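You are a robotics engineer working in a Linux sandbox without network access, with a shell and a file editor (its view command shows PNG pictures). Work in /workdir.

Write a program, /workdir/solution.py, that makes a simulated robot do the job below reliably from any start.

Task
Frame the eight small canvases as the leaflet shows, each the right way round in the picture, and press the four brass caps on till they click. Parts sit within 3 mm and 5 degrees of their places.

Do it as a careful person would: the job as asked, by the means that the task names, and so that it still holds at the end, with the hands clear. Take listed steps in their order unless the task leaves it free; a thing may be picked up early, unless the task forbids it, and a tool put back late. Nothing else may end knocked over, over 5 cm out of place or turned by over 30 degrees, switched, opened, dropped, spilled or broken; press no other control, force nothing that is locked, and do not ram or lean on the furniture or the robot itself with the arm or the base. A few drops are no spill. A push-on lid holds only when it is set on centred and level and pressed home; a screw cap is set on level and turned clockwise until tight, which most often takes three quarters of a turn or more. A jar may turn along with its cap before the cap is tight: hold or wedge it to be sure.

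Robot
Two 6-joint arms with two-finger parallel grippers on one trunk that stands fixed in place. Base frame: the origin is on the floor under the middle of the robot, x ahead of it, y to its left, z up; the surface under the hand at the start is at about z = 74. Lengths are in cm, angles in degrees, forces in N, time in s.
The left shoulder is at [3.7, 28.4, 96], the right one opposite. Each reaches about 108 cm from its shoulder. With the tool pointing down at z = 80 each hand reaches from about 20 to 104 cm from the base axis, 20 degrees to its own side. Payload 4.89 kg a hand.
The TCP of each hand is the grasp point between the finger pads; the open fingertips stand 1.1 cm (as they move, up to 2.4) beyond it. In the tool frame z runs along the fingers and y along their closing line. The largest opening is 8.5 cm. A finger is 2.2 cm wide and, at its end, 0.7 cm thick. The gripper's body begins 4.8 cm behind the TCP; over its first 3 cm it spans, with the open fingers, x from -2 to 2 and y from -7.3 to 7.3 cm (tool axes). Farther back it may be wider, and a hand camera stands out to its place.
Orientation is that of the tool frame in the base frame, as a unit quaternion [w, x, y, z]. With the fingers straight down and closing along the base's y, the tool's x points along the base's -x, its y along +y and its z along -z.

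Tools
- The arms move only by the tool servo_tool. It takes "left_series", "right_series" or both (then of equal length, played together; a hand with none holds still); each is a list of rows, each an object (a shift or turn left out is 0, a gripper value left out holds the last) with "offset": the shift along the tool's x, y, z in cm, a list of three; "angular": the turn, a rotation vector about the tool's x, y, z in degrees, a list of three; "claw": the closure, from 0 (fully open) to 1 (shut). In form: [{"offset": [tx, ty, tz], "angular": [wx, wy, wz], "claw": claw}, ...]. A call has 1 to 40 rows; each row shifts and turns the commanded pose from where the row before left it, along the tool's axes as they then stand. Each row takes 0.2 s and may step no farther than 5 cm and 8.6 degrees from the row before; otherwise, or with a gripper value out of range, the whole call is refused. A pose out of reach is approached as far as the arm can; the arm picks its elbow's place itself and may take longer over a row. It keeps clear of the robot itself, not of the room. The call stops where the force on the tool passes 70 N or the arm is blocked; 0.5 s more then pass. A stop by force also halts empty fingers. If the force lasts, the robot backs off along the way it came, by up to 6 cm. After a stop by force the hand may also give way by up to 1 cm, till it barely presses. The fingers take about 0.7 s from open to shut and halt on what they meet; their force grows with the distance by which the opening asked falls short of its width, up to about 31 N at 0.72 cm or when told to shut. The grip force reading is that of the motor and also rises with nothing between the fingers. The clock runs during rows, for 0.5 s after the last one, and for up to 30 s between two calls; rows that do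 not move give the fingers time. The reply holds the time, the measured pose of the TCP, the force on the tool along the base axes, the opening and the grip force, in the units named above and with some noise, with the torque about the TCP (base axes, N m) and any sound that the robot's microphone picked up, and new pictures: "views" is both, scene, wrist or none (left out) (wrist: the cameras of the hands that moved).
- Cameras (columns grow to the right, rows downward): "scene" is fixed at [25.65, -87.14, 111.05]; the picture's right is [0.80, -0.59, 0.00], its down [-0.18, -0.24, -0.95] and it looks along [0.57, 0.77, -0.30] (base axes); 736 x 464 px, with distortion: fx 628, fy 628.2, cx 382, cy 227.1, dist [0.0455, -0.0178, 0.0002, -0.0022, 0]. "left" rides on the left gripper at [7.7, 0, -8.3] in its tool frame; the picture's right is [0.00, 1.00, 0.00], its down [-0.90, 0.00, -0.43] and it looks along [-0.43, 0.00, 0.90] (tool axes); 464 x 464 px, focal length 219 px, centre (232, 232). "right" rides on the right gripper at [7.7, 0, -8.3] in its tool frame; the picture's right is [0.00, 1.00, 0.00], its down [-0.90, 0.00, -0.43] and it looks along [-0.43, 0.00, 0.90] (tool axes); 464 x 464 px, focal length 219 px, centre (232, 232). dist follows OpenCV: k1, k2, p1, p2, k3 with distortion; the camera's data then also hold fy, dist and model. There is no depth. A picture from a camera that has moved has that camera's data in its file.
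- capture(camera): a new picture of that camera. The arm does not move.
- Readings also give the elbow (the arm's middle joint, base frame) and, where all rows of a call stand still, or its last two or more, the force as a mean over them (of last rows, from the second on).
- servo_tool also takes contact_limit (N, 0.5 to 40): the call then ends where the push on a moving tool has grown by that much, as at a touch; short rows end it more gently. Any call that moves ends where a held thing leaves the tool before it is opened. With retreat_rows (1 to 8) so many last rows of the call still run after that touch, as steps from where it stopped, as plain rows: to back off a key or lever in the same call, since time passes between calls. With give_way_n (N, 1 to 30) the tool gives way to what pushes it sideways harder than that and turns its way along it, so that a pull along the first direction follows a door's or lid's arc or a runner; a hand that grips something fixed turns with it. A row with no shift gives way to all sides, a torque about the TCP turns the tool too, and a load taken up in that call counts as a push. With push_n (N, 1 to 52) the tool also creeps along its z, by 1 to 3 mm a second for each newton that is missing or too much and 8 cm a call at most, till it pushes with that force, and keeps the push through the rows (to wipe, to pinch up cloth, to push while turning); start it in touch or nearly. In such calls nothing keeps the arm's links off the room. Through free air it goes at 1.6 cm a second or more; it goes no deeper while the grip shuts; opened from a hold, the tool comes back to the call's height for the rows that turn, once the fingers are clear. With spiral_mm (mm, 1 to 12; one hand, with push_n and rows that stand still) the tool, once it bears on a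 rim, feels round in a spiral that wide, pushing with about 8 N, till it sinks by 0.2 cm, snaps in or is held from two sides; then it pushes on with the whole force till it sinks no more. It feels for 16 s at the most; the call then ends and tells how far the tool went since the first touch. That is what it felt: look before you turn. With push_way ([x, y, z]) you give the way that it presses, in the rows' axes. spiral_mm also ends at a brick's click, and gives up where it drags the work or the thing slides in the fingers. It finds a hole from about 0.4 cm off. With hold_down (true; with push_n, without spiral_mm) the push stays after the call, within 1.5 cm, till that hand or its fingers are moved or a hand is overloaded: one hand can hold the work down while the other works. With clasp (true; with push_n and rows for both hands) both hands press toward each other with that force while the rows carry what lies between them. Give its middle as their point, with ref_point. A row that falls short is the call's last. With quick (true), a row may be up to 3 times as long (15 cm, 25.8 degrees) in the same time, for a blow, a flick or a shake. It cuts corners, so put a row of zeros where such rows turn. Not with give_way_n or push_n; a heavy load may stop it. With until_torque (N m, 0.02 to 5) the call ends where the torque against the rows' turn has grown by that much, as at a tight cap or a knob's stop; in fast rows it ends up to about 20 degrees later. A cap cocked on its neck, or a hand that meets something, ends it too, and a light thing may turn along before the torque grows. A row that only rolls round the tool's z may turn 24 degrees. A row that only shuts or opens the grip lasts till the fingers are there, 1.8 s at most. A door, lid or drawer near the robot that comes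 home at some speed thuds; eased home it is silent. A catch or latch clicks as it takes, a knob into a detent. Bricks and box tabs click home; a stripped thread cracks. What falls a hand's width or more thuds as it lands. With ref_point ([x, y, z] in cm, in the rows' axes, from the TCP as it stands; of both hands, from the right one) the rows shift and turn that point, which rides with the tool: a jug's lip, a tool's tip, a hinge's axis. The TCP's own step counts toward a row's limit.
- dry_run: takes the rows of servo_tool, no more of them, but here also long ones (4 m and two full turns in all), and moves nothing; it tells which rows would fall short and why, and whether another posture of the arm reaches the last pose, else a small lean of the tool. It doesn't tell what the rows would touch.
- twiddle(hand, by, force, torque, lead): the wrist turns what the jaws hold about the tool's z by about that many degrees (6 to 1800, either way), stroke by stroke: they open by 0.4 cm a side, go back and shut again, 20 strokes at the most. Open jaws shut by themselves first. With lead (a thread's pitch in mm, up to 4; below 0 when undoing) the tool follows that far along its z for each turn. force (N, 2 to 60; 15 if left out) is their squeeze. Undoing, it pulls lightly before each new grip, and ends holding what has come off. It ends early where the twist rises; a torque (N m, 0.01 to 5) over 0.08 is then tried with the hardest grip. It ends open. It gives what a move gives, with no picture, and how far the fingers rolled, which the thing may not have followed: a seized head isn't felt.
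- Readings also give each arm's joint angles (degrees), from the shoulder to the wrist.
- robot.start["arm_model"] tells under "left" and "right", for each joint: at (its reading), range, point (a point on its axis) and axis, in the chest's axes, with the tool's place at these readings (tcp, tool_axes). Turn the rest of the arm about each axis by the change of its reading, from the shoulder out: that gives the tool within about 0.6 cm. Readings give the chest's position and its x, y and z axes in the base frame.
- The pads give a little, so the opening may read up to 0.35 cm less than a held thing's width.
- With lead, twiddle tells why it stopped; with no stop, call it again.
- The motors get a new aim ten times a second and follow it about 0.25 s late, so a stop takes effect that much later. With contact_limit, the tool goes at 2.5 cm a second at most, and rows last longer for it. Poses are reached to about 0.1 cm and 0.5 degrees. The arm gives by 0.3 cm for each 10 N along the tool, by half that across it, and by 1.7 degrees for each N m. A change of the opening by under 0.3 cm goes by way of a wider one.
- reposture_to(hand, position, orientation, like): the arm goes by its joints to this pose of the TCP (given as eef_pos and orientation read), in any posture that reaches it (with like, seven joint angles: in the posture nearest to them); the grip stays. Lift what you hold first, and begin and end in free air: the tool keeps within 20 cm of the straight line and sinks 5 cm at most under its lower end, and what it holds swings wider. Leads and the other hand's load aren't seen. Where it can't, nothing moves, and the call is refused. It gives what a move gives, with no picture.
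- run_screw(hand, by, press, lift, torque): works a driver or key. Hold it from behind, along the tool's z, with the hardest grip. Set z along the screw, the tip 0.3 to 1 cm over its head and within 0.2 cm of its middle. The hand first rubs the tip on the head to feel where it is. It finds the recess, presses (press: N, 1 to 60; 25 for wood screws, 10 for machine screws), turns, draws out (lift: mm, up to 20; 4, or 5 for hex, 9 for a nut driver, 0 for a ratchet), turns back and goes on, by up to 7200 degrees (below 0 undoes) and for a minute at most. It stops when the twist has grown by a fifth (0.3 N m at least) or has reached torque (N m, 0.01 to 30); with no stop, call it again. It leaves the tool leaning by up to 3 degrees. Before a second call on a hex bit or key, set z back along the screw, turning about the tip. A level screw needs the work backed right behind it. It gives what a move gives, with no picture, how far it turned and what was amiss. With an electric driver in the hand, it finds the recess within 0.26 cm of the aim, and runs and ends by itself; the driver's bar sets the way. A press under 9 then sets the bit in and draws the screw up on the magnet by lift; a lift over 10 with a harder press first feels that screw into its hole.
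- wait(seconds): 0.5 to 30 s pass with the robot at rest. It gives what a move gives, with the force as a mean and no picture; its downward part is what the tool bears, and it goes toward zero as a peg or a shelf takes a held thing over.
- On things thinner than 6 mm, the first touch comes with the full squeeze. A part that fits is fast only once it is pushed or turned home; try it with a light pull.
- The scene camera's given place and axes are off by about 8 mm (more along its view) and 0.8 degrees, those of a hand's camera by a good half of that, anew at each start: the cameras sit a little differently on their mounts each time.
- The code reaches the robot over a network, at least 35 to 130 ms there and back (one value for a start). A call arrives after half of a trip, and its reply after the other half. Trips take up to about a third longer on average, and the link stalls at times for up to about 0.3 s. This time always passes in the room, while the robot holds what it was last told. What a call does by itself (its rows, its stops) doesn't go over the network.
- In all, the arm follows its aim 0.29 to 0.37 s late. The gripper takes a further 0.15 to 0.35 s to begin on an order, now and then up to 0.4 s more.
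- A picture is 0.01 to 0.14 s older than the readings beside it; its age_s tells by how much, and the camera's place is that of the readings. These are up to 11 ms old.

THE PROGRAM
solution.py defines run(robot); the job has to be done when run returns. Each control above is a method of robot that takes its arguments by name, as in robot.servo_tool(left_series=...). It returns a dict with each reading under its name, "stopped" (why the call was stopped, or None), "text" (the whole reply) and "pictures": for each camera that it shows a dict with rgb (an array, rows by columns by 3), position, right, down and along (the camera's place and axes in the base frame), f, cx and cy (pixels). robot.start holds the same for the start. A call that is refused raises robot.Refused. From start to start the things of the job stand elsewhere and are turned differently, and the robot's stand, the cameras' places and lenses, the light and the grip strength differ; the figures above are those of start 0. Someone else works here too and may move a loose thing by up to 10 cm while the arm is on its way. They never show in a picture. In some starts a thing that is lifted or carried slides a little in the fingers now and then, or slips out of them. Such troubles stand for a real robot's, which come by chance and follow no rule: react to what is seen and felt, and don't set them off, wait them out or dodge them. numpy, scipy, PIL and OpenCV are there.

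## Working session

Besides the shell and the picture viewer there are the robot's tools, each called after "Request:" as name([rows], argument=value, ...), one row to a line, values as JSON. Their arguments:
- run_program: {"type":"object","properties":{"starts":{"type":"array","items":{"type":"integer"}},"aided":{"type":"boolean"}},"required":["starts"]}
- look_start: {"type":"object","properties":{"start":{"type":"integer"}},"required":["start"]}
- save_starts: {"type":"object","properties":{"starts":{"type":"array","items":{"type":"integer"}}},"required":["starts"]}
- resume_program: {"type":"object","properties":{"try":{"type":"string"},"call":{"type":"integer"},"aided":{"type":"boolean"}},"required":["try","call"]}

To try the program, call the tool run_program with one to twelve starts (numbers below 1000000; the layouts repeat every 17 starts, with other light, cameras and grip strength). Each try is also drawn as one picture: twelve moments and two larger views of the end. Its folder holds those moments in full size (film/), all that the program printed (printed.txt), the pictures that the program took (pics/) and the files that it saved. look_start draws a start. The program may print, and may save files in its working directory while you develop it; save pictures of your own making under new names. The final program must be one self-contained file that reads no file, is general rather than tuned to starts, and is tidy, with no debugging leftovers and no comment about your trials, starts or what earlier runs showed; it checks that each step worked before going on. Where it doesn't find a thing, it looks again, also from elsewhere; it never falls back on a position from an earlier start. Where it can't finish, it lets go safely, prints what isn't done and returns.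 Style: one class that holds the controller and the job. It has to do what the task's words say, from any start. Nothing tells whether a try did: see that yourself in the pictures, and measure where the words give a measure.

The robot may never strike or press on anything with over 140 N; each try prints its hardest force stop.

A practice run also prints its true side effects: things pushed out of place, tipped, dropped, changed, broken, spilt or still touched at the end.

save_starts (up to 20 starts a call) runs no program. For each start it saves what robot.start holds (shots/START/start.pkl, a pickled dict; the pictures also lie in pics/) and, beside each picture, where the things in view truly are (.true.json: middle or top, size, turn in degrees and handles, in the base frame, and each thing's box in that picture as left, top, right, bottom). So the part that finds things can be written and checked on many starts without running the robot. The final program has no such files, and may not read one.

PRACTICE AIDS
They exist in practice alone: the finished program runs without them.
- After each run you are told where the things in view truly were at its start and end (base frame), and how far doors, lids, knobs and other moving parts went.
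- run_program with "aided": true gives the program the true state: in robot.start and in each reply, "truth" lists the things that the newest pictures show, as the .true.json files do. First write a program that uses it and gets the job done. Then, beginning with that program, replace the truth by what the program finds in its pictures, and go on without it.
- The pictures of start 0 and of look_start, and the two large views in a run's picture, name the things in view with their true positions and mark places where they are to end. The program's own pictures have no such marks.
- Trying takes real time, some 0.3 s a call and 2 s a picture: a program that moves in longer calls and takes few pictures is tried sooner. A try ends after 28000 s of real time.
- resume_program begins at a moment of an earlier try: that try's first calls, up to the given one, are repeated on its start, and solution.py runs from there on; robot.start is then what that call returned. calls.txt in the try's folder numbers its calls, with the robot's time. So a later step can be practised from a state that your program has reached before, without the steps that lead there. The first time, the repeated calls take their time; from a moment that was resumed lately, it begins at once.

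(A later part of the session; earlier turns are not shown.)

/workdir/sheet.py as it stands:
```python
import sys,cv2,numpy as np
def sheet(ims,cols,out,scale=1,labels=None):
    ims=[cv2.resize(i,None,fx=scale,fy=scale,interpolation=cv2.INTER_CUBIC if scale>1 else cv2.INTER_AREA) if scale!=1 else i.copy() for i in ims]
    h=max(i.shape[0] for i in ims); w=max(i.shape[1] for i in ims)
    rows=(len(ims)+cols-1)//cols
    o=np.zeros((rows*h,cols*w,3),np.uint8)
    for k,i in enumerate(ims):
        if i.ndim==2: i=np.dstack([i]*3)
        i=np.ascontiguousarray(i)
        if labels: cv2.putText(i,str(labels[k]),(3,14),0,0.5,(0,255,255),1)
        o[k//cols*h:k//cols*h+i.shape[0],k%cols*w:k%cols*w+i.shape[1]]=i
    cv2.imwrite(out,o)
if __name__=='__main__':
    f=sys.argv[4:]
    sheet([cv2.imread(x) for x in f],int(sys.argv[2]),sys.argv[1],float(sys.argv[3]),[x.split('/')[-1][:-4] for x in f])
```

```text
truly, at the end (base frame, cm): backing board middle [83.3, -2.2, 76.2], turned -94.0 degrees; blue mini canvas middle [81.6, 41.7, 74.8], turned 75.0 degrees; yellow mini canvas middle [69.8, 22.5, 74.8], turned 86.0 degrees; orange mini canvas middle [94.2, 31.5, 74.8], turned -55.0 degrees; purple mini canvas middle [80.7, 18.5, 74.8], turned 90.0 degrees; teal mini canvas middle [97.3, 18.8, 74.8], turned -93.0 degrees; green mini canvas middle [71.3, 39.6, 74.8], turned -9.0 degrees; brown mini canvas middle [67.1, 29.6, 74.8], turned 91.0 degrees; red mini canvas middle [80.4, 30.5, 74.8], turned 150.0 degrees; long frame rail middle [82.0, -21.5, 75.2], turned 1.0 degrees; long frame rail middle [81.1, -27.0, 75.2], turned 0.0 degrees; short frame rail middle [78.1, -34.0, 75.2], turned 7.0 degrees; short frame rail middle [86.1, -50.2, 75.2], turned 8.0 degrees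; corner cap middle [99.7, -25.7, 74.8], turned -89.0 degrees; corner cap middle [96.3, -36.7, 74.8], turned 0.0 degrees; corner cap middle [107.2, -36.1, 74.8], turned -180.0 degrees
16s [83.9 -2.28 94.37] F[0.3 0.3 0.1] T[-0.01 0.02 -0.02] gap8.53 g0.0 left hand out of reach, approached as far as the arm can: ro
left 0 0 [ 4.1  0.1 -1.7]
left 0 15 [ 0.   0.  -0.1]
left 60 -15 [ 0.2 -0.   0.3]
left 120 -25 [ 0.2  0.  -0. ]
left 150 -25 [-0.1 -0.   0.1]
left 60 0 [ 0.1  0.1 -0.1]
31s [86.94 -1.04 84.75] F[-0.3 0.3 0.1] T[-0.02 0.01 -0.02] gap8.53 g0.1 left hand out of reach, approached as far as the arm can: ro
left -30 0 [ 1.3 -4.  -0. ]
left -70 10 [-0.3 -0.   0.1]
36s [85.46 -6.32 89.89] F[0.0 -0.3 0.8] T[0.01 0.0 0.0] gap8.53 g0.1 left hand out of reach, approached as far as the arm can: ro
left 0 -20 [ 3.2  4.1 -1.3]
51s [86.62 -2.02 93.1] F[-0.4 0.4 0.4] T[0.01 0.0 0.02] gap8.54 g0.0 right hand out of reach, approached as far as the arm can: r
right 0 0 [ 1.4 -0.2 -0.4]
right 0 15 [0.1 0.  0.1]
right -60 -15 [ 0.1  0.3 -0. ]
right -120 -25 [-0.1 -0.1 -0. ]
right -150 -25 [ 0.1 -0.  -0. ]
right -60 0 [-0.1  0.1  0. ]
67s [87.8 -0.29 84.53] F[-0.3 0.6 0.6] T[-0.03 -0.01 -0.01] gap8.54 g0.0 right hand out of reach, approached as far as the arm can: r
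right 30 0 [0.4 0.9 0.2]
right 70 10 [-0.   0.1 -0. ]
71s [85.88 1.04 89.78] F[0.4 0.2 0.1] T[0.0 0.01 0.03] gap8.54 g0.1 right hand out of reach, approached as far as the arm can: r
right 0 -20 [ 2.8 -3.2 -1.2]

start 9: the program ran to its end; ended at 73 s after 32 calls; force stops 0; side effects: none; picture: runs/008_start9/film.png
truly, at the start (base frame, cm): backing board middle [79.8, 13.5, 76.2], turned -88.0 degrees; blue mini canvas middle [93.8, 57.6, 74.8], turned 46.0 degrees; yellow mini canvas middle [69.6, 35.6, 74.8], turned -73.0 degrees; orange mini canvas middle [96.9, 45.7, 74.8], turned 100.0 degrees; purple mini canvas middle [79.4, 37.2, 74.8], turned -5.0 degrees; teal mini canvas middle [95.5, 35.3, 74.8], turned -82.0 degrees; green mini canvas middle [75.0, 68.4, 74.8], turned 31.0 degrees; brown mini canvas middle [69.8, 49.3, 74.8], turned 78.0 degrees; red mini canvas middle [81.3, 49.9, 74.8], turned -59.0 degrees; long frame rail middle [81.1, -6.8, 75.2], turned 1.0 degrees; long frame rail middle [86.9, -11.2, 75.2], turned 0.0 degrees; short frame rail middle [74.7, -16.3, 75.2], turned -3.0 degrees; short frame rail middle [74.2, -34.1, 75.2], turned -83.0 degrees; corner cap middle [89.8, -18.7, 74.8], turned -64.0 degrees; corner cap middle [85.8, -28.3, 74.8], turned 14.0 degrees; corner cap middle [105.3, -9.9, 74.8], turned -158.0 degrees
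truly, at the end (base frame, cm): backing board middle [79.8, 13.5, 76.2], turned -88.0 degrees; blue mini canvas middle [93.8, 57.6, 74.8], turned 46.0 degrees; yellow mini canvas middle [69.6, 35.6, 74.8], turned -73.0 degrees; orange mini canvas middle [96.9, 45.7, 74.8], turned 100.0 degrees; purple mini canvas middle [79.4, 37.2, 74.8], turned -5.0 degrees; teal mini canvas middle [95.5, 35.3, 74.8], turned -82.0 degrees; green mini canvas middle [75.0, 68.4, 74.8], turned 31.0 degrees; brown mini canvas middle [69.8, 49.3, 74.8], turned 78.0 degrees; red mini canvas middle [81.3, 49.9, 74.8], turned -59.0 degrees; long frame rail middle [81.1, -6.8, 75.2], turned 1.0 degrees; long frame rail middle [86.9, -11.2, 75.2], turned 0.0 degrees; short frame rail middle [74.7, -16.3, 75.2], turned -3.0 degrees; short frame rail middle [74.2, -34.1, 75.2], turned -83.0 degrees; corner cap middle [89.8, -18.7, 74.8], turned -64.0 degrees; corner cap middle [105.3, -9.9, 74.8], turned -158.0 degrees
left 0 0 [-0.2 -0.1  0.2]
left 0 15 [ 0.1  0.1 -0.1]
left 60 -15 [-0.1  0.  -0.1]
left 120 -25 [-0.   0.1 -0. ]
left 150 -25 [ 0.1 -0.1 -0. ]
left 60 0 [ 0.1 -0.   0.1]
left -30 0 [-0.   0.1  0. ]
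left -70 10 [-0.1  0.1 -0.1]
36s [84.58 12.9 88.82] F[0.3 -0.5 0.0] T[0.01 0.01 0.01] gap8.5 g0.1 left hand out of reach, approached as far as the arm can: ro
left 0 -20 [ 0.6  0.6 -0.3]
51s [75.29 13.54 97.35] F[-0.5 0.5 -0.1] T[-0.02 0.0 -0.02] gap8.51 g0.1 right hand out of reach, approached as far as the arm can: r
right 0 0 [ 9.2 -0.  -4.6]
right 0 15 [ 0.1 -0.1  0. ]
right -60 -15 [0.1 0.1 0.1]
right -120 -25 [-0.1 -0.  -0.1]
60s [76.93 11.62 82.34] F[-0.1 -1.0 -0.5] T[-0.01 0.03 -0.02] gap8.51 g0.1 right hand out of reach, approached as far as the arm can: r
right -150 -25 [-0.1  0.1 -0.3]
right -60 0 [ 0.1  0.  -0. ]
64s [82.54 8.54 84.75] F[-0.6 0.1 0.6] T[0.0 0.0 0.04] gap8.51 g0.1 right hand out of reach, approached as far as the arm can: r
right 30 0 [ 2.2  7.8 -0. ]
67s [81.66 14.54 88.18] F[1.2 -0.3 -0.3] T[-0.02 0.01 -0.01] gap8.51 g0.0 right hand out of reach, approached as far as the arm can: r
right 70 10 [-0.1  3.7  2. ]
68s [81.65 14.53 88.16] F[-0.1 -0.1 0.5] T[0.01 -0.02 0.01] gap8.51 g0.0 right hand out of reach, approached as far as the arm can: r
right 0 -20 [ 3.5 -1.   0.4]

start 10: the program ran to its end; ended at 72 s after 32 calls; force stops 0; side effects: none; picture: runs/008_start10/film.png
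truly, at the start (base frame, cm): backing board middle [84.7, 8.7, 76.2], turned 100.0 degrees; blue mini canvas middle [87.0, 56.1, 74.8], turned -146.0 degrees; yellow mini canvas middle [65.6, 30.9, 74.8], turned 172.0 degrees; orange mini canvas middle [95.3, 41.5, 74.8], turned 5.0 degrees; purple mini canvas middle [82.1, 32.5, 74.8], turned 168.0 degrees; teal mini canvas middle [95.6, 31.6, 74.8], turned -106.0 degrees; green mini canvas middle [74.6, 58.1, 74.8], turned -18.0 degrees; brown mini canvas middle [72.0, 45.6, 74.8], turned -3.0 degrees; red mini canvas middle [85.5, 43.7, 74.8], turned -96.0 degrees; long frame rail middle [90.2, -12.5, 75.2], turned 1.0 degrees; long frame rail middle [78.9, -17.8, 75.2], turned -5.0 degrees; short frame rail middle [106.1, -33.9, 75.2], turned 82.0 degrees; short frame rail middle [80.4, -32.4, 75.2], turned 135.0 degrees; corner cap middle [96.9, -21.6, 74.8], turned -98.0 degrees; corner cap middle [96.2, -40.1, 74.8], turned 97.0 degrees; corner cap middle [100.8, -20.7, 74.8], turned -160.0 degrees
truly, at the end (base frame, cm): backing board middle [84.7, 8.7, 76.2], turned 100.0 degrees; blue mini canvas middle [87.0, 56.1, 74.8], turned -146.0 degrees; yellow mini canvas middle [65.6, 30.9, 74.8], turned 172.0 degrees; orange mini canvas middle [95.3, 41.5, 74.8], turned 5.0 degrees; purple mini canvas middle [82.1, 32.5, 74.8], turned 168.0 degrees; teal mini canvas middle [95.6, 31.6, 74.8], turned -106.0 degrees; brown mini canvas middle [72.0, 45.6, 74.8], turned -3.0 degrees; red mini canvas middle [85.5, 43.7, 74.8], turned -96.0 degrees; long frame rail middle [90.2, -12.5, 75.2], turned 1.0 degrees; long frame rail middle [78.9, -17.8, 75.2], turned -5.0 degrees; short frame rail middle [106.1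, -33.9, 75.2], turned 82.0 degrees; short frame rail middle [80.4, -32.4, 75.2], turned 135.0 degrees; corner cap middle [96.9, -21.6, 74.8], turned -98.0 degrees; corner cap middle [96.2, -40.1, 74.8], turned 97.0 degrees; corner cap middle [100.8, -20.7, 74.8], turned -160.0 degrees; corner cap middle [97.3, -36.4, 74.8], turned -124.0 degrees
left 0 0 [-0.3 -0.2  0.1]
left 0 15 [ 0.1  0.  -0. ]
left 60 -15 [-0.   0.2 -0.2]
left 120 -25 [ 0. -0. -0.]
left 150 -25 [0.  0.1 0.1]
left 60 0 [-0.  -0.2 -0. ]
left -30 0 [ 0.1  0.  -0.1]
left -70 10 [-0.1  0.1  0.1]
37s [87.75 5.85 89.46] F[0.0 -0.5 0.5] T[0.04 -0.02 0.03] gap8.5 g0.1 left hand out of reach, approached as far as the arm can: ro
left 0 -20 [ 2.3  2.8 -0.9]
52s [79.19 8.66 96.44] F[0.3 0.3 -0.9] T[0.0 -0.02 -0.02] gap8.51 g0.1 right hand out of reach, approached as far as the arm can: r
right 0 0 [10.2  0.  -3.7]
right 0 15 [-0.2  0.1  0.1]
56s [85.87 7.17 85.59] F[-0.6 0.4 0.8] T[0.01 0.02 0.0] gap8.51 g0.0 right hand out of reach, approached as far as the arm can: r
right -60 -15 [ 1.  -2.2 -0.6]
right -120 -25 [-0.  -0.   0.1]
right -150 -25 [ 0.1  0.  -0. ]
64s [86.7 4.11 84.28] F[0.2 1.2 0.0] T[0.02 -0.02 -0.01] gap8.51 g0.0 right hand out of reach, approached as far as the arm can: r
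right -60 0 [ 0.9 -0.3  0.4]
65s [86.72 4.27 84.29] F[0.1 0.5 0.9] T[-0.02 -0.02 0.0] gap8.51 g0.1 right hand out of reach, approached as far as the arm can: r
right 30 0 [2.9 7.3 0.4]
67s [86.26 7.19 86.16] F[0.8 -0.3 -0.6] T[0.03 0.03 -0.02] gap8.51 g0.1 right hand out of reach, approached as far as the arm can: r
right 70 10 [0.2 6.2 4. ]
68s [86.2 7.1 86.11] F[0.7 0.7 0.1] T[0.01 0.01 0.0] gap8.51 g0.1 right hand out of reach, approached as far as the arm can: r
right 0 -20 [3.9 1.6 2.5]

start 11: the program ran to its end; ended at 73 s after 32 calls; force stops 0; side effects: none; picture: runs/008_start11/film.png
truly, at the start (base frame, cm): backing board middle [83.8, 7.0, 76.2], turned -88.0 degrees; blue mini canvas middle [89.2, 50.2, 74.8], turned -34.0 degrees; yellow mini canvas middle [70.1, 29.1, 74.8], turned 95.0 degrees; orange mini canvas middle [91.1, 38.2, 74.8], turned -54.0 degrees; purple mini canvas middle [81.8, 28.3, 74.8], turned 98.0 degrees; teal mini canvas middle [94.6, 28.8, 74.8], turned -107.0 degrees; green mini canvas middle [75.4, 46.3, 74.8], turned -76.0 degrees; brown mini canvas middle [67.0, 36.5, 74.8], turned 88.0 degrees; red mini canvas middle [79.2, 37.4, 74.8], turned -71.0 degrees; long frame rail middle [84.7, -15.4, 75.2], turned 5.0 degrees; long frame rail middle [80.7, -21.2, 75.2], turned -4.0 degrees; short frame rail middle [102.6, -40.9, 75.2], turned 3.0 degrees; short frame rail middle [78.0, -45.6, 75.2], turned -19.0 degrees; corner cap middle [104.2, -24.5, 74.8], turned -81.0 degrees; corner cap middle [83.3, -27.8, 74.8], turned -11.0 degrees; corner cap middle [89.9, -29.8, 74.8], turned -59.0 degrees
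truly, at the end (base frame, cm): backing board middle [83.8, 7.0, 76.2], turned -88.0 degrees; blue mini canvas middle [89.2, 50.2, 74.8], turned -34.0 degrees; yellow mini canvas middle [70.1, 29.1, 74.8], turned 95.0 degrees; orange mini canvas middle [91.1, 38.2, 74.8], turned -54.0 degrees; purple mini canvas middle [81.8, 28.3, 74.8], turned 98.0 degrees; teal mini canvas middle [94.6, 28.8, 74.8], turned -107.0 degrees; green mini canvas middle [75.4, 46.3, 74.8], turned -76.0 degrees; brown mini canvas middle [67.0, 36.5, 74.8], turned 88.0 degrees; red mini canvas middle [79.2, 37.4, 74.8], turned -71.0 degrees; long frame rail middle [84.7, -15.4, 75.2], turned 5.0 degrees; long frame rail middle [80.7, -21.2, 75.2], turned -4.0 degrees; short frame rail middle [102.6, -40.9, 75.2], turned 3.0 degrees; short frame rail middle [78.0, -45.6, 75.2], turned -19.0 degrees; corner cap middle [104.2, -24.5, 74.8], turned -81.0 degrees; corner cap middle [83.3, -27.8, 74.8], turned -11.0 degrees; corner cap middle [89.9, -29.8, 74.8], turned -59.0 degrees
left 0 0 [-0.2  0.   0. ]
left 0 15 [ 0.1 -0.  -0. ]
left 60 -15 [ 0.1  0.1 -0.1]
left 120 -25 [-0.1  0.   0. ]
left 150 -25 [ 0.  -0.  -0.1]
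left 60 0 [-0.  -0.1  0.1]
left -30 0 [ 0.1  0.1 -0. ]
left -70 10 [-0.1  0.  -0. ]
36s [86.98 4.31 89.57] F[-0.2 0.1 -0.5] T[0.03 0.0 0.04] gap8.52 g0.1 left hand out of reach, approached as far as the arm can: ro
left 0 -20 [ 2.2  2.7 -1. ]
51s [80.41 7.04 95.96] F[-0.4 0.1 -0.5] T[-0.01 0.0 0.01] gap8.54 g0.1 right hand out of reach, approached as far as the arm can: r
right 0 0 [ 8.1 -0.  -3.3]
right 0 15 [0.  0.  0.1]
right -60 -15 [0.3 0.2 0. ]
right -120 -25 [-0.3 -0.2  0. ]
right -150 -25 [-0.1  0.  -0. ]
right -60 0 [ 0.4  0.1 -0.1]
66s [86.3 1.99 84.79] F[-0.5 -0.9 -0.4] T[-0.01 0.02 -0.02] gap8.54 g0.0 right hand out of reach, approached as far as the arm can: r
right 30 0 [ 2.4  7.9 -0.1]
69s [85.69 8.78 88.51] F[-0.4 1.0 -0.1] T[-0.01 0.0 0.02] gap8.54 g0.0 right hand out of reach, approached as far as the arm can: r
right 70 10 [-0.2  2.9  1.7]
70s [85.67 8.78 88.53] F[-0.3 0.1 0.0] T[0.0 -0.02 0.01] gap8.54 g0.1 right hand out of reach, approached as far as the arm can: r
right 0 -20 [ 3.5 -1.8  0. ]

start 14: the program ran to its end; ended at 75 s after 32 calls; force stops 0; side effects: none; picture: runs/008_start14/film.png
truly, at the start (base frame, cm): backing board middle [82.5, -5.9, 76.2], turned -104.0 degrees; blue mini canvas middle [77.3, 41.8, 74.8], turned -14.0 degrees; yellow mini canvas middle [70.0, 16.5, 74.8], turned 86.0 degrees; orange mini canvas middle [97.2, 35.1, 74.8], turned 159.0 degrees; purple mini canvas middle [80.1, 18.1, 74.8], turned 95.0 degrees; teal mini canvas middle [92.4, 20.5, 74.8], turned -110.0 degrees; green mini canvas middle [67.3, 42.6, 74.8], turned 67.0 degrees; brown mini canvas middle [69.0, 28.6, 74.8], turned -155.0 degrees; red mini canvas middle [82.2, 30.2, 74.8], turned -62.0 degrees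; long frame rail middle [87.0, -27.7, 75.2], turned 0.0 degrees; long frame rail middle [79.7, -31.7, 75.2], turned -1.0 degrees; short frame rail middle [75.4, -39.5, 75.2], turned 5.0 degrees; short frame rail middle [81.9, -51.3, 75.2], turned -168.0 degrees; corner cap middle [90.4, -37.7, 74.8], turned -86.0 degrees; corner cap middle [95.0, -41.1, 74.8], turned -88.0 degrees; corner cap middle [108.7, -35.1, 74.8], turned 122.0 degrees
truly, at the end (base frame, cm): backing board middle [82.5, -5.9, 76.2], turned -104.0 degrees; blue mini canvas middle [77.3, 41.8, 74.8], turned -14.0 degrees; orange mini canvas middle [97.2, 35.1, 74.8], turned 159.0 degrees; teal mini canvas middle [92.4, 20.5, 74.8], turned -110.0 degrees; green mini canvas middle [67.3, 42.6, 74.8], turned 67.0 degrees; brown mini canvas middle [69.0, 28.6, 74.8], turned -155.0 degrees; long frame rail middle [87.0, -27.7, 75.2], turned 0.0 degrees; long frame rail middle [79.7, -31.7, 75.2], turned -1.0 degrees; short frame rail middle [75.4, -39.5, 75.2], turned 5.0 degrees; short frame rail middle [81.9, -51.3, 75.2], turned -168.0 degrees; corner cap middle [90.4, -37.7, 74.8], turned -86.0 degrees; corner cap middle [95.0, -41.1, 74.8], turned -88.0 degrees; corner cap middle [108.7, -35.1, 74.8], turned 122.0 degrees; corner cap middle [105.5, -40.3, 74.8], turned -35.0 degrees
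16s [81.56 -5.67 95.17] F[-0.4 0.4 0.1] T[0.01 -0.03 0.01] gap8.52 g0.1 left hand out of reach, approached as far as the arm can: ro
left 0 0 [ 5.6 -0.2 -2.5]
left 0 15 [0.1 0.1 0. ]
left 60 -15 [-0.1  0.1  0. ]
left 120 -25 [ 0.2 -0.1 -0.1]
left 150 -25 [-0.1 -0.   0. ]
left 60 0 [-0.1  0.   0.1]
31s [85.85 -3.17 84.67] F[-0.4 -0.4 0.2] T[0.0 0.01 0.0] gap8.52 g0.1 left hand out of reach, approached as far as the arm can: ro
left -30 0 [ 1.6 -5.6  0. ]
left -70 10 [ 0.2 -0.  -0. ]
36s [84.13 -10.54 90.07] F[0.0 -0.4 0.2] T[0.01 0.04 0.01] gap8.52 g0.0 left hand out of reach, approached as far as the arm can: ro
left 0 -20 [ 3.8  4.6 -1.5]
right 0 0 [-0.2  0.1  0. ]
right 0 15 [-0.  -0.1 -0. ]
right -60 -15 [ 0.1 -0.   0. ]
right -120 -25 [ 0.1 -0.   0. ]
right -150 -25 [-0.  0.  0.]
right -60 0 [-0.1  0.  -0.1]
right 30 0 [ 0.1 -0.2  0.2]
right 70 10 [-0.  -0.1 -0.1]
72s [85.88 -3.43 89.45] F[0.9 -0.2 -0.2] T[0.01 0.02 0.02] gap8.5 g0.0 right hand out of reach, approached as far as the arm can: r
right 0 -20 [ 2.  -2.5 -0.9]

start 15: the program ran to its end; ended at 76 s after 32 calls; force stops 0; side effects: none; picture: runs/008_start15/film.png
truly, at the start (base frame, cm): backing board middle [81.0, -5.0, 76.2], turned -90.0 degrees; blue mini canvas middle [83.8, 48.2, 74.8], turned 173.0 degrees; yellow mini canvas middle [71.7, 17.1, 74.8], turned 116.0 degrees; orange mini canvas middle [94.4, 30.1, 74.8], turned -154.0 degrees; purple mini canvas middle [85.8, 21.1, 74.8], turned 84.0 degrees; teal mini canvas middle [98.9, 7.5, 74.8], turned 37.0 degrees; green mini canvas middle [71.6, 42.3, 74.8], turned 131.0 degrees; brown mini canvas middle [70.9, 25.6, 74.8], turned 98.0 degrees; red mini canvas middle [81.8, 30.7, 74.8], turned -91.0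 degrees; long frame rail middle [88.2, -24.8, 75.2], turned 3.0 degrees; long frame rail middle [79.5, -32.0, 75.2], turned 8.0 degrees; short frame rail middle [75.1, -38.7, 75.2], turned -5.0 degrees; short frame rail middle [75.7, -44.4, 75.2], turned 6.0 degrees; corner cap middle [96.5, -41.8, 74.8], turned 29.0 degrees; corner cap middle [90.0, -52.6, 74.8], turned 142.0 degrees; corner cap middle [102.7, -33.8, 74.8], turned 122.0 degrees
truly, at the end (base frame, cm): backing board middle [81.0, -5.0, 76.2], turned -90.0 degrees; blue mini canvas middle [83.8, 48.2, 74.8], turned 173.0 degrees; yellow mini canvas middle [71.7, 17.1, 74.8], turned 116.0 degrees; orange mini canvas middle [94.4, 30.1, 74.8], turned -154.0 degrees; purple mini canvas middle [85.8, 21.1, 74.8], turned 84.0 degrees; teal mini canvas middle [98.9, 7.5, 74.8], turned 37.0 degrees; green mini canvas middle [71.6, 42.3, 74.8], turned 131.0 degrees; brown mini canvas middle [70.9, 25.6, 74.8], turned 98.0 degrees; red mini canvas middle [81.8, 30.7, 74.8], turned -91.0 degrees; long frame rail middle [88.2, -24.8, 75.2], turned 3.0 degrees; long frame rail middle [79.5, -32.0, 75.2], turned 8.0 degrees; short frame rail middle [75.1, -38.7, 75.2], turned -5.0 degrees; short frame rail middle [75.7, -44.4, 75.2], turned 6.0 degrees; corner cap middle [96.5, -41.8, 74.8], turned 29.0 degrees; corner cap middle [90.0, -52.6, 74.8], turned 142.0 degrees; corner cap middle [102.7, -33.8, 74.8], turned 122.0 degrees
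16s [82.3 -5.03 94.05] F[0.8 1.0 0.8] T[0.01 0.03 0.0] gap8.49 g0.0 left hand out of reach, approached as far as the arm can: ro
left 0 0 [ 3.4  0.  -1.3]
left 0 15 [ 0.1 -0.1 -0.1]
left 60 -15 [-0.1 -0.1 -0.1]
left 120 -25 [0.1 0.  0. ]
left 150 -25 [ 0.   0.  -0.1]
left 60 0 [0.1 0.1 0.1]
32s [85.09 -4.49 84.6] F[0.3 -0.5 0.0] T[0.0 0.0 0.02] gap8.49 g0.0 left hand out of reach, approached as far as the arm can: ro
left -30 0 [ 0.8 -3.4  0.1]
left -70 10 [-0.  -0.1 -0. ]
36s [83.24 -8.9 89.85] F[1.0 0.6 0.3] T[0.02 0.01 -0.02] gap8.49 g0.1 left hand out of reach, approached as far as the arm can: ro
left 0 -20 [ 3.2  3.9 -1.3]
right 0 0 [ 0.1 -0.   0.3]
right 0 15 [-0.1 -0.2 -0.1]
right -60 -15 [0.  0.  0.1]
right -120 -25 [0.  0.1 0. ]
right -150 -25 [-0.  -0.1 -0.1]
right -60 0 [-0.1  0.  -0. ]
right 30 0 [ 0.1 -0.  -0. ]
right 70 10 [-0. -0.  0.]
73s [84.62 -3.01 89.24] F[-1.6 -0.4 0.5] T[-0.01 -0.01 0.01] gap8.52 g0.0 right hand out of reach, approached as far as the arm can: r
right 0 -20 [ 1.8 -2.  -0.7]
```

```bash
cd /workdir
python3 -c "
import pickle,cv2,numpy as np
S=pickle.load(open('runs/008_start0/shots.pkl','rb'))
from sheet import sheet
ims=[S[i]['rgb'][::-1,::-1,::-1][60:330,60:420] for i in (-4,-3,-2,-1)]
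sheet(ims,2,'v/a.png',2.2)
"
```

```text
(no output)
```

View /workdir/v/a.png

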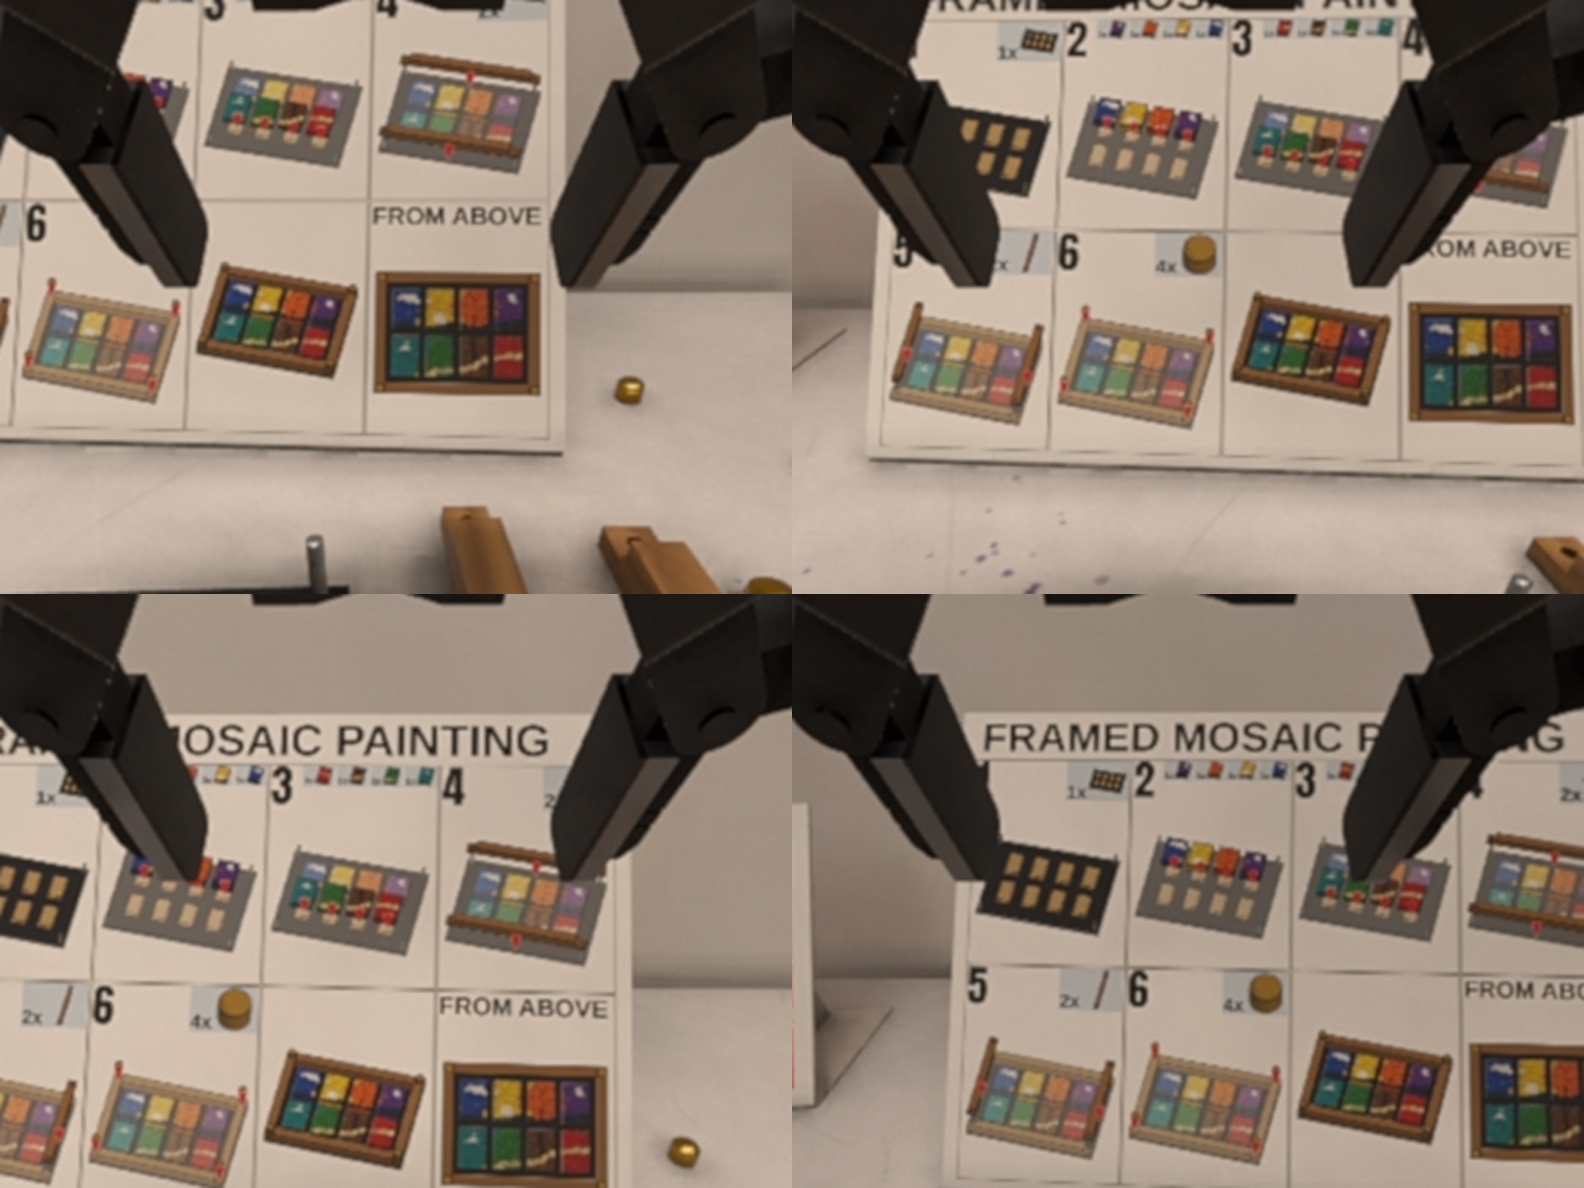

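```bash
cd /workdir && ls -la && cat base.py && cat solution.py && cat meas.py && cat sheet.py && ls runs shots
```

```text
total 64
drwxr-xr-x  8 agent agent 4096 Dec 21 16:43 .
drwxr-xr-x 22 root  root  4096 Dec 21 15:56 ..
drwxr-xr-x  2 agent agent 4096 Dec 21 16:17 __pycache__
-rw-r--r--  1 agent agent 3014 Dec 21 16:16 base.py
-rw-r--r--  1 agent agent 2865 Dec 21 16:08 m1.py
-rw-r--r--  1 agent agent 1316 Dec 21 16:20 m2.py
-rw-r--r--  1 agent agent 2047 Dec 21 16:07 meas.py
drwxr-xr-x  2 agent agent 4096 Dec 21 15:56 pics
drwxr-xr-x 20 agent agent 4096 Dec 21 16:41 runs
-rw-r--r--  1 agent agent  805 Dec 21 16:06 sheet.py
drwxr-xr-x 19 agent agent 4096 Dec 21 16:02 shots
-rw-r--r--  1 agent agent 1140 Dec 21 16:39 solution.py
drwxr-xr-x  3 agent agent 4096 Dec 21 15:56 start0
drwxr-xr-x  2 agent agent 4096 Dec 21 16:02 v
-rw-r--r--  1 agent agent  380 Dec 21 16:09 x.pkl
import numpy as np, pickle, time, os
from scipy.spatial.transform import Rotation as Rot

def down(yaw, lean=0.0):
    """tool down; yaw 0: camera toward the robot. lean>0: tip goes away from camera side"""
    return Rot.from_euler('z', yaw, degrees=True).as_matrix() @ np.diag([-1.,1.,-1.]) @ Rot.from_euler('y', -lean, degrees=True).as_matrix()

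class B:
    def __init__(s, robot):
        s.r=robot; s.verbose=False; s.last=robot.start; s.log=[]; s.shots=[]
    def pose(s,h):
        q=s.last[h+'_orientation']
        return np.array(s.last[h+'_eef_pos'],float), Rot.from_quat([q[1],q[2],q[3],q[0]]).as_matrix()
    def rows(s,p0,R0,p1,R1,step=4.5,turn=8.0):
        rv=Rot.from_matrix(R0.T@R1).as_rotvec()
        n=max(1,int(np.ceil(np.linalg.norm(p1-p0)/step)),int(np.ceil(np.degrees(np.linalg.norm(rv))/turn)))
        out=[]
        for i in range(n):
            R=R0@Rot.from_rotvec(rv*i/n).as_matrix()
            out.append({'offset':(R.T@(p1-p0)/n).tolist(),'angular':np.degrees(rv/n).tolist()})
        return out
    def call(s,h,rows,**k):
        t=time.time()
        s.last=s.r.servo_tool(**{h+'_series':rows},**k)
        L=s.last
        extra=[l[:60] for l in L['text'].split('\n') if not l.startswith(('t:','left_','right_','chest','left joints','right joints'))]
        if not k.get('quiet') and (s.verbose or extra):
            F=np.round(L.get(h+'_mean force',L[h+'_wrist_force']),1).tolist()
            print(f"{L['t']:.0f}s {L[h+'_eef_pos']} F{F} T{L[h+'_torque']} gap{L[h+'_finger_gap']} g{L[h+'_grip_force']}".replace(', ',' '),*extra,*[f'{k}={v}' for k,v in L.items() if 'sound' in k])
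        for c,p in (L.get('pictures') or {}).items(): s.keep(c,p,L)
        return L
    def keep(s,c,p,L):
        d=dict(p); d['cam']=c; d['truth']=L.get('truth')
        if c!='scene': d['tcp'],d['R']=s.pose(c); d['gap']=s.last[c+'_finger_gap']
        s.shots.append(d)
    def go(s,h,p,R=None,claw=None,step=4.5,hold=0,**k):
        p0,R0=s.pose(h)
        rows=s.rows(p0,R0,np.array(p,float),R0 if R is None else R,step)+[{} for _ in range(hold)]
        if claw is not None: rows[0]['claw']=claw
        return s.call(h,rows,**k)
    def snap(s,c):
        L=s.r.capture(camera=c); s.keep(c,L['pictures'][c],L); return L
    def save(s,n='shots.pkl'):
        pickle.dump(s.shots,open(n,'wb'))
def tip(g): return 1.1+np.sqrt(5.75**2-(g/2-.55)**2)-4.4
def claw(g): return float(np.clip(1-g/8.55,0,1))
def tr(L,name):
    return [(t['centre'],t['yaw'],t['tilt']) for t in L.get('truth',[]) if t['name'].startswith(name)]

def Rz(a): return Rot.from_euler('z',a,degrees=True).as_matrix()
def rest(b,h,**k):
    b.verbose=True; L=b.call(h,[{}]*3,**k); b.verbose=False; return L
def fine(b,h,p,R):
    for i in range(6):
        q,Q=b.pose(h)
        if np.linalg.norm((q-p)[:2])<.05 and abs(q[2]-p[2])<.15 and np.degrees(Rot.from_matrix(Q.T@R).magnitude())<.2: return
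        b.go(h,p,R)
def near(L,name,xy):
    return min(tr(L,name),key=lambda t:np.hypot(t[0][0]-xy[0],t[0][1]-xy[1]))
import sys; sys.path.insert(0,'/workdir')
from base import *
def run(robot):
    b=B(robot)
    W=dict(views='wrist',hold=2)
    C=np.array(tr(robot.start,'back')[0][0])*[1,1,0]
    for h,s in (('left',1),('right',-1)):
        b.go(h,[66,s*45,100],down(0))
    for h,s in (('left',1),('right',-1)):
        for y in (48,20):
            y=s*y+(5 if s>0 else 0)
            b.go(h,[70,y,100],down(0),**W)
            b.go(h,[82,y,100],down(0,20),**W)
        b.go(h,[70,C[1],100],down(0),**W)
        for yaw,lean,d,hh in ((0,0,3,26),(0,15,9,17),(s*60,-15,1,20),(s*120,-25,0,22),(s*150,-25,0,15),(s*60,0,2,18),(-s*30,0,2,18),(-s*70,10,4,22),(0,-20,-1,24)):
            R=down(yaw,lean)
            cam=C+[0,0,75+hh]+Rz(yaw)@[-d,0,0]
            p=cam-R@[7.7,0,-8.3]
            if p[2]<82: p[2]=82
            b.go(h,p,R,**W)
            print(h,yaw,lean,np.round(p-b.pose(h)[0],1))
        if h=='right' and abs(C[1]+1.7)<.1:
            b.go(h,[92,-18,88],down(0,38),**W); b.go(h,[92,-4,90],down(0,38),**W)
            b.go(h,[97,-14,98],down(0,38),**W);b.go(h,[95,0,98],down(0,38),**W)
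        b.go(h,[66,s*45,100],down(0))
    b.save()
import numpy as np, cv2, pickle
from scipy.spatial.transform import Rotation as Rot
from scipy.optimize import least_squares
from scipy.ndimage import map_coordinates
np.set_printoptions(precision=3,suppress=True,linewidth=160)
def Rz(a): return Rot.from_euler('z',a,degrees=True).as_matrix()
def cam(s,c,mode='cam'):
    C=np.array([s['right'],s['down'],s['along']]).T; p=np.array(s['position'])
    u,_,vt=np.linalg.svd(C); C=u@vt
    if mode=='tcp':
        N=np.array([[0,1,0],[-.9023,0,-.4311],[-.4311,0,.9023]]).T
        p=s['tcp']+C@N.T@np.array([7.7,0,-8.3])
    return p+C@c[:3], C@Rot.from_rotvec(np.radians(c[3:6])).as_matrix(), s['f']*(1+(c[6]/100 if len(c)>6 else 0))
def proj(K,P):
    q=(P-K[0])@K[1]; return q[...,:2]/q[...,2:]*K[2]+231.5
def hull_samples(K,V,step=6):
    uv=proj(K,V)
    if (((V-K[0])@K[1])[:,2]<1).any(): return []
    idx=cv2.convexHull(uv.astype(np.float32),returnPoints=False).ravel()
    out=[]; c=uv[idx].mean(0)
    for i,j in zip(idx,np.roll(idx,-1)):
        d=uv[j]-uv[i]; L=np.linalg.norm(d)
        if L<10: continue
        n=np.array([d[1],-d[0]])/L
        if n@(uv[i]-c)<0:n=-n
        for t in np.linspace(3/L,1-3/L,min(60,max(2,int(L/step)))): out.append((i,j,t,n))
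    return out
GM=np.zeros((464,464),np.uint8)
cv2.fillPoly(GM,[np.array([[0,330],[70,315],[125,255],[165,258],[165,300],[135,375],[140,420],[175,385],[320,385],[355,420],[350,370],[310,300],[310,255],[350,255],[400,315],[464,330],[464,464],[0,464]])],1)
def search(img,uv,n,rad,sign):
    t=np.arange(-rad-1,rad+1.01,.25)
    pts=uv[:,None]+n[:,None]*t[None,:,None]; tan=np.c_[-n[:,1],n[:,0]]
    pr=sum(map_coordinates(img,[(pts+k*tan[:,None])[...,1],(pts+k*tan[:,None])[...,0]],order=1,mode='nearest') for k in(-1,0,1))/3
    g=(pr[:,8:]-pr[:,:-8])*sign; tt=t[4:-4]
    k=g.argmax(1); gm=g.max(1)
    w=np.clip(g-0.6*gm[:,None],0,None)*(abs(tt[None]-tt[k][:,None])<=2)
    return (w*tt).sum(1)/(w.sum(1)+1e-9),gm
def box(w,l,z0,z1): return np.array([[a*w/2,b*l/2,z] for z in(z0,z1) for a,b in((1,1),(-1,1),(-1,-1),(1,-1))])
import sys,cv2,numpy as np
def sheet(ims,cols,out,scale=1,labels=None):
    ims=[cv2.resize(i,None,fx=scale,fy=scale,interpolation=cv2.INTER_CUBIC if scale>1 else cv2.INTER_AREA) if scale!=1 else i.copy() for i in ims]
    h=max(i.shape[0] for i in ims); w=max(i.shape[1] for i in ims)
    rows=(len(ims)+cols-1)//cols
    o=np.zeros((rows*h,cols*w,3),np.uint8)
    for k,i in enumerate(ims):
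        if i.ndim==2: i=np.dstack([i]*3)
        i=np.ascontiguousarray(i)
        if labels: cv2.putText(i,str(labels[k]),(3,14),0,0.5,(0,255,255),1)
        o[k//cols*h:k//cols*h+i.shape[0],k%cols*w:k%cols*w+i.shape[1]]=i
    cv2.imwrite(out,o)
if __name__=='__main__':
    f=sys.argv[4:]
    sheet([cv2.imread(x) for x in f],int(sys.argv[2]),sys.argv[1],float(sys.argv[3]),[x.split('/')[-1][:-4] for x in f])
runs:
002_start0
003_start0
004_start1
005_start0
006_start0
007_start0
008_start0
008_start1
008_start10
008_start11
008_start14
008_start15
008_start3
008_start4
008_start5
008_start7
008_start8
008_start9

shots:
0
1
10
11
12
13
14
15
16
2
3
4
5
6
7
8
9
```

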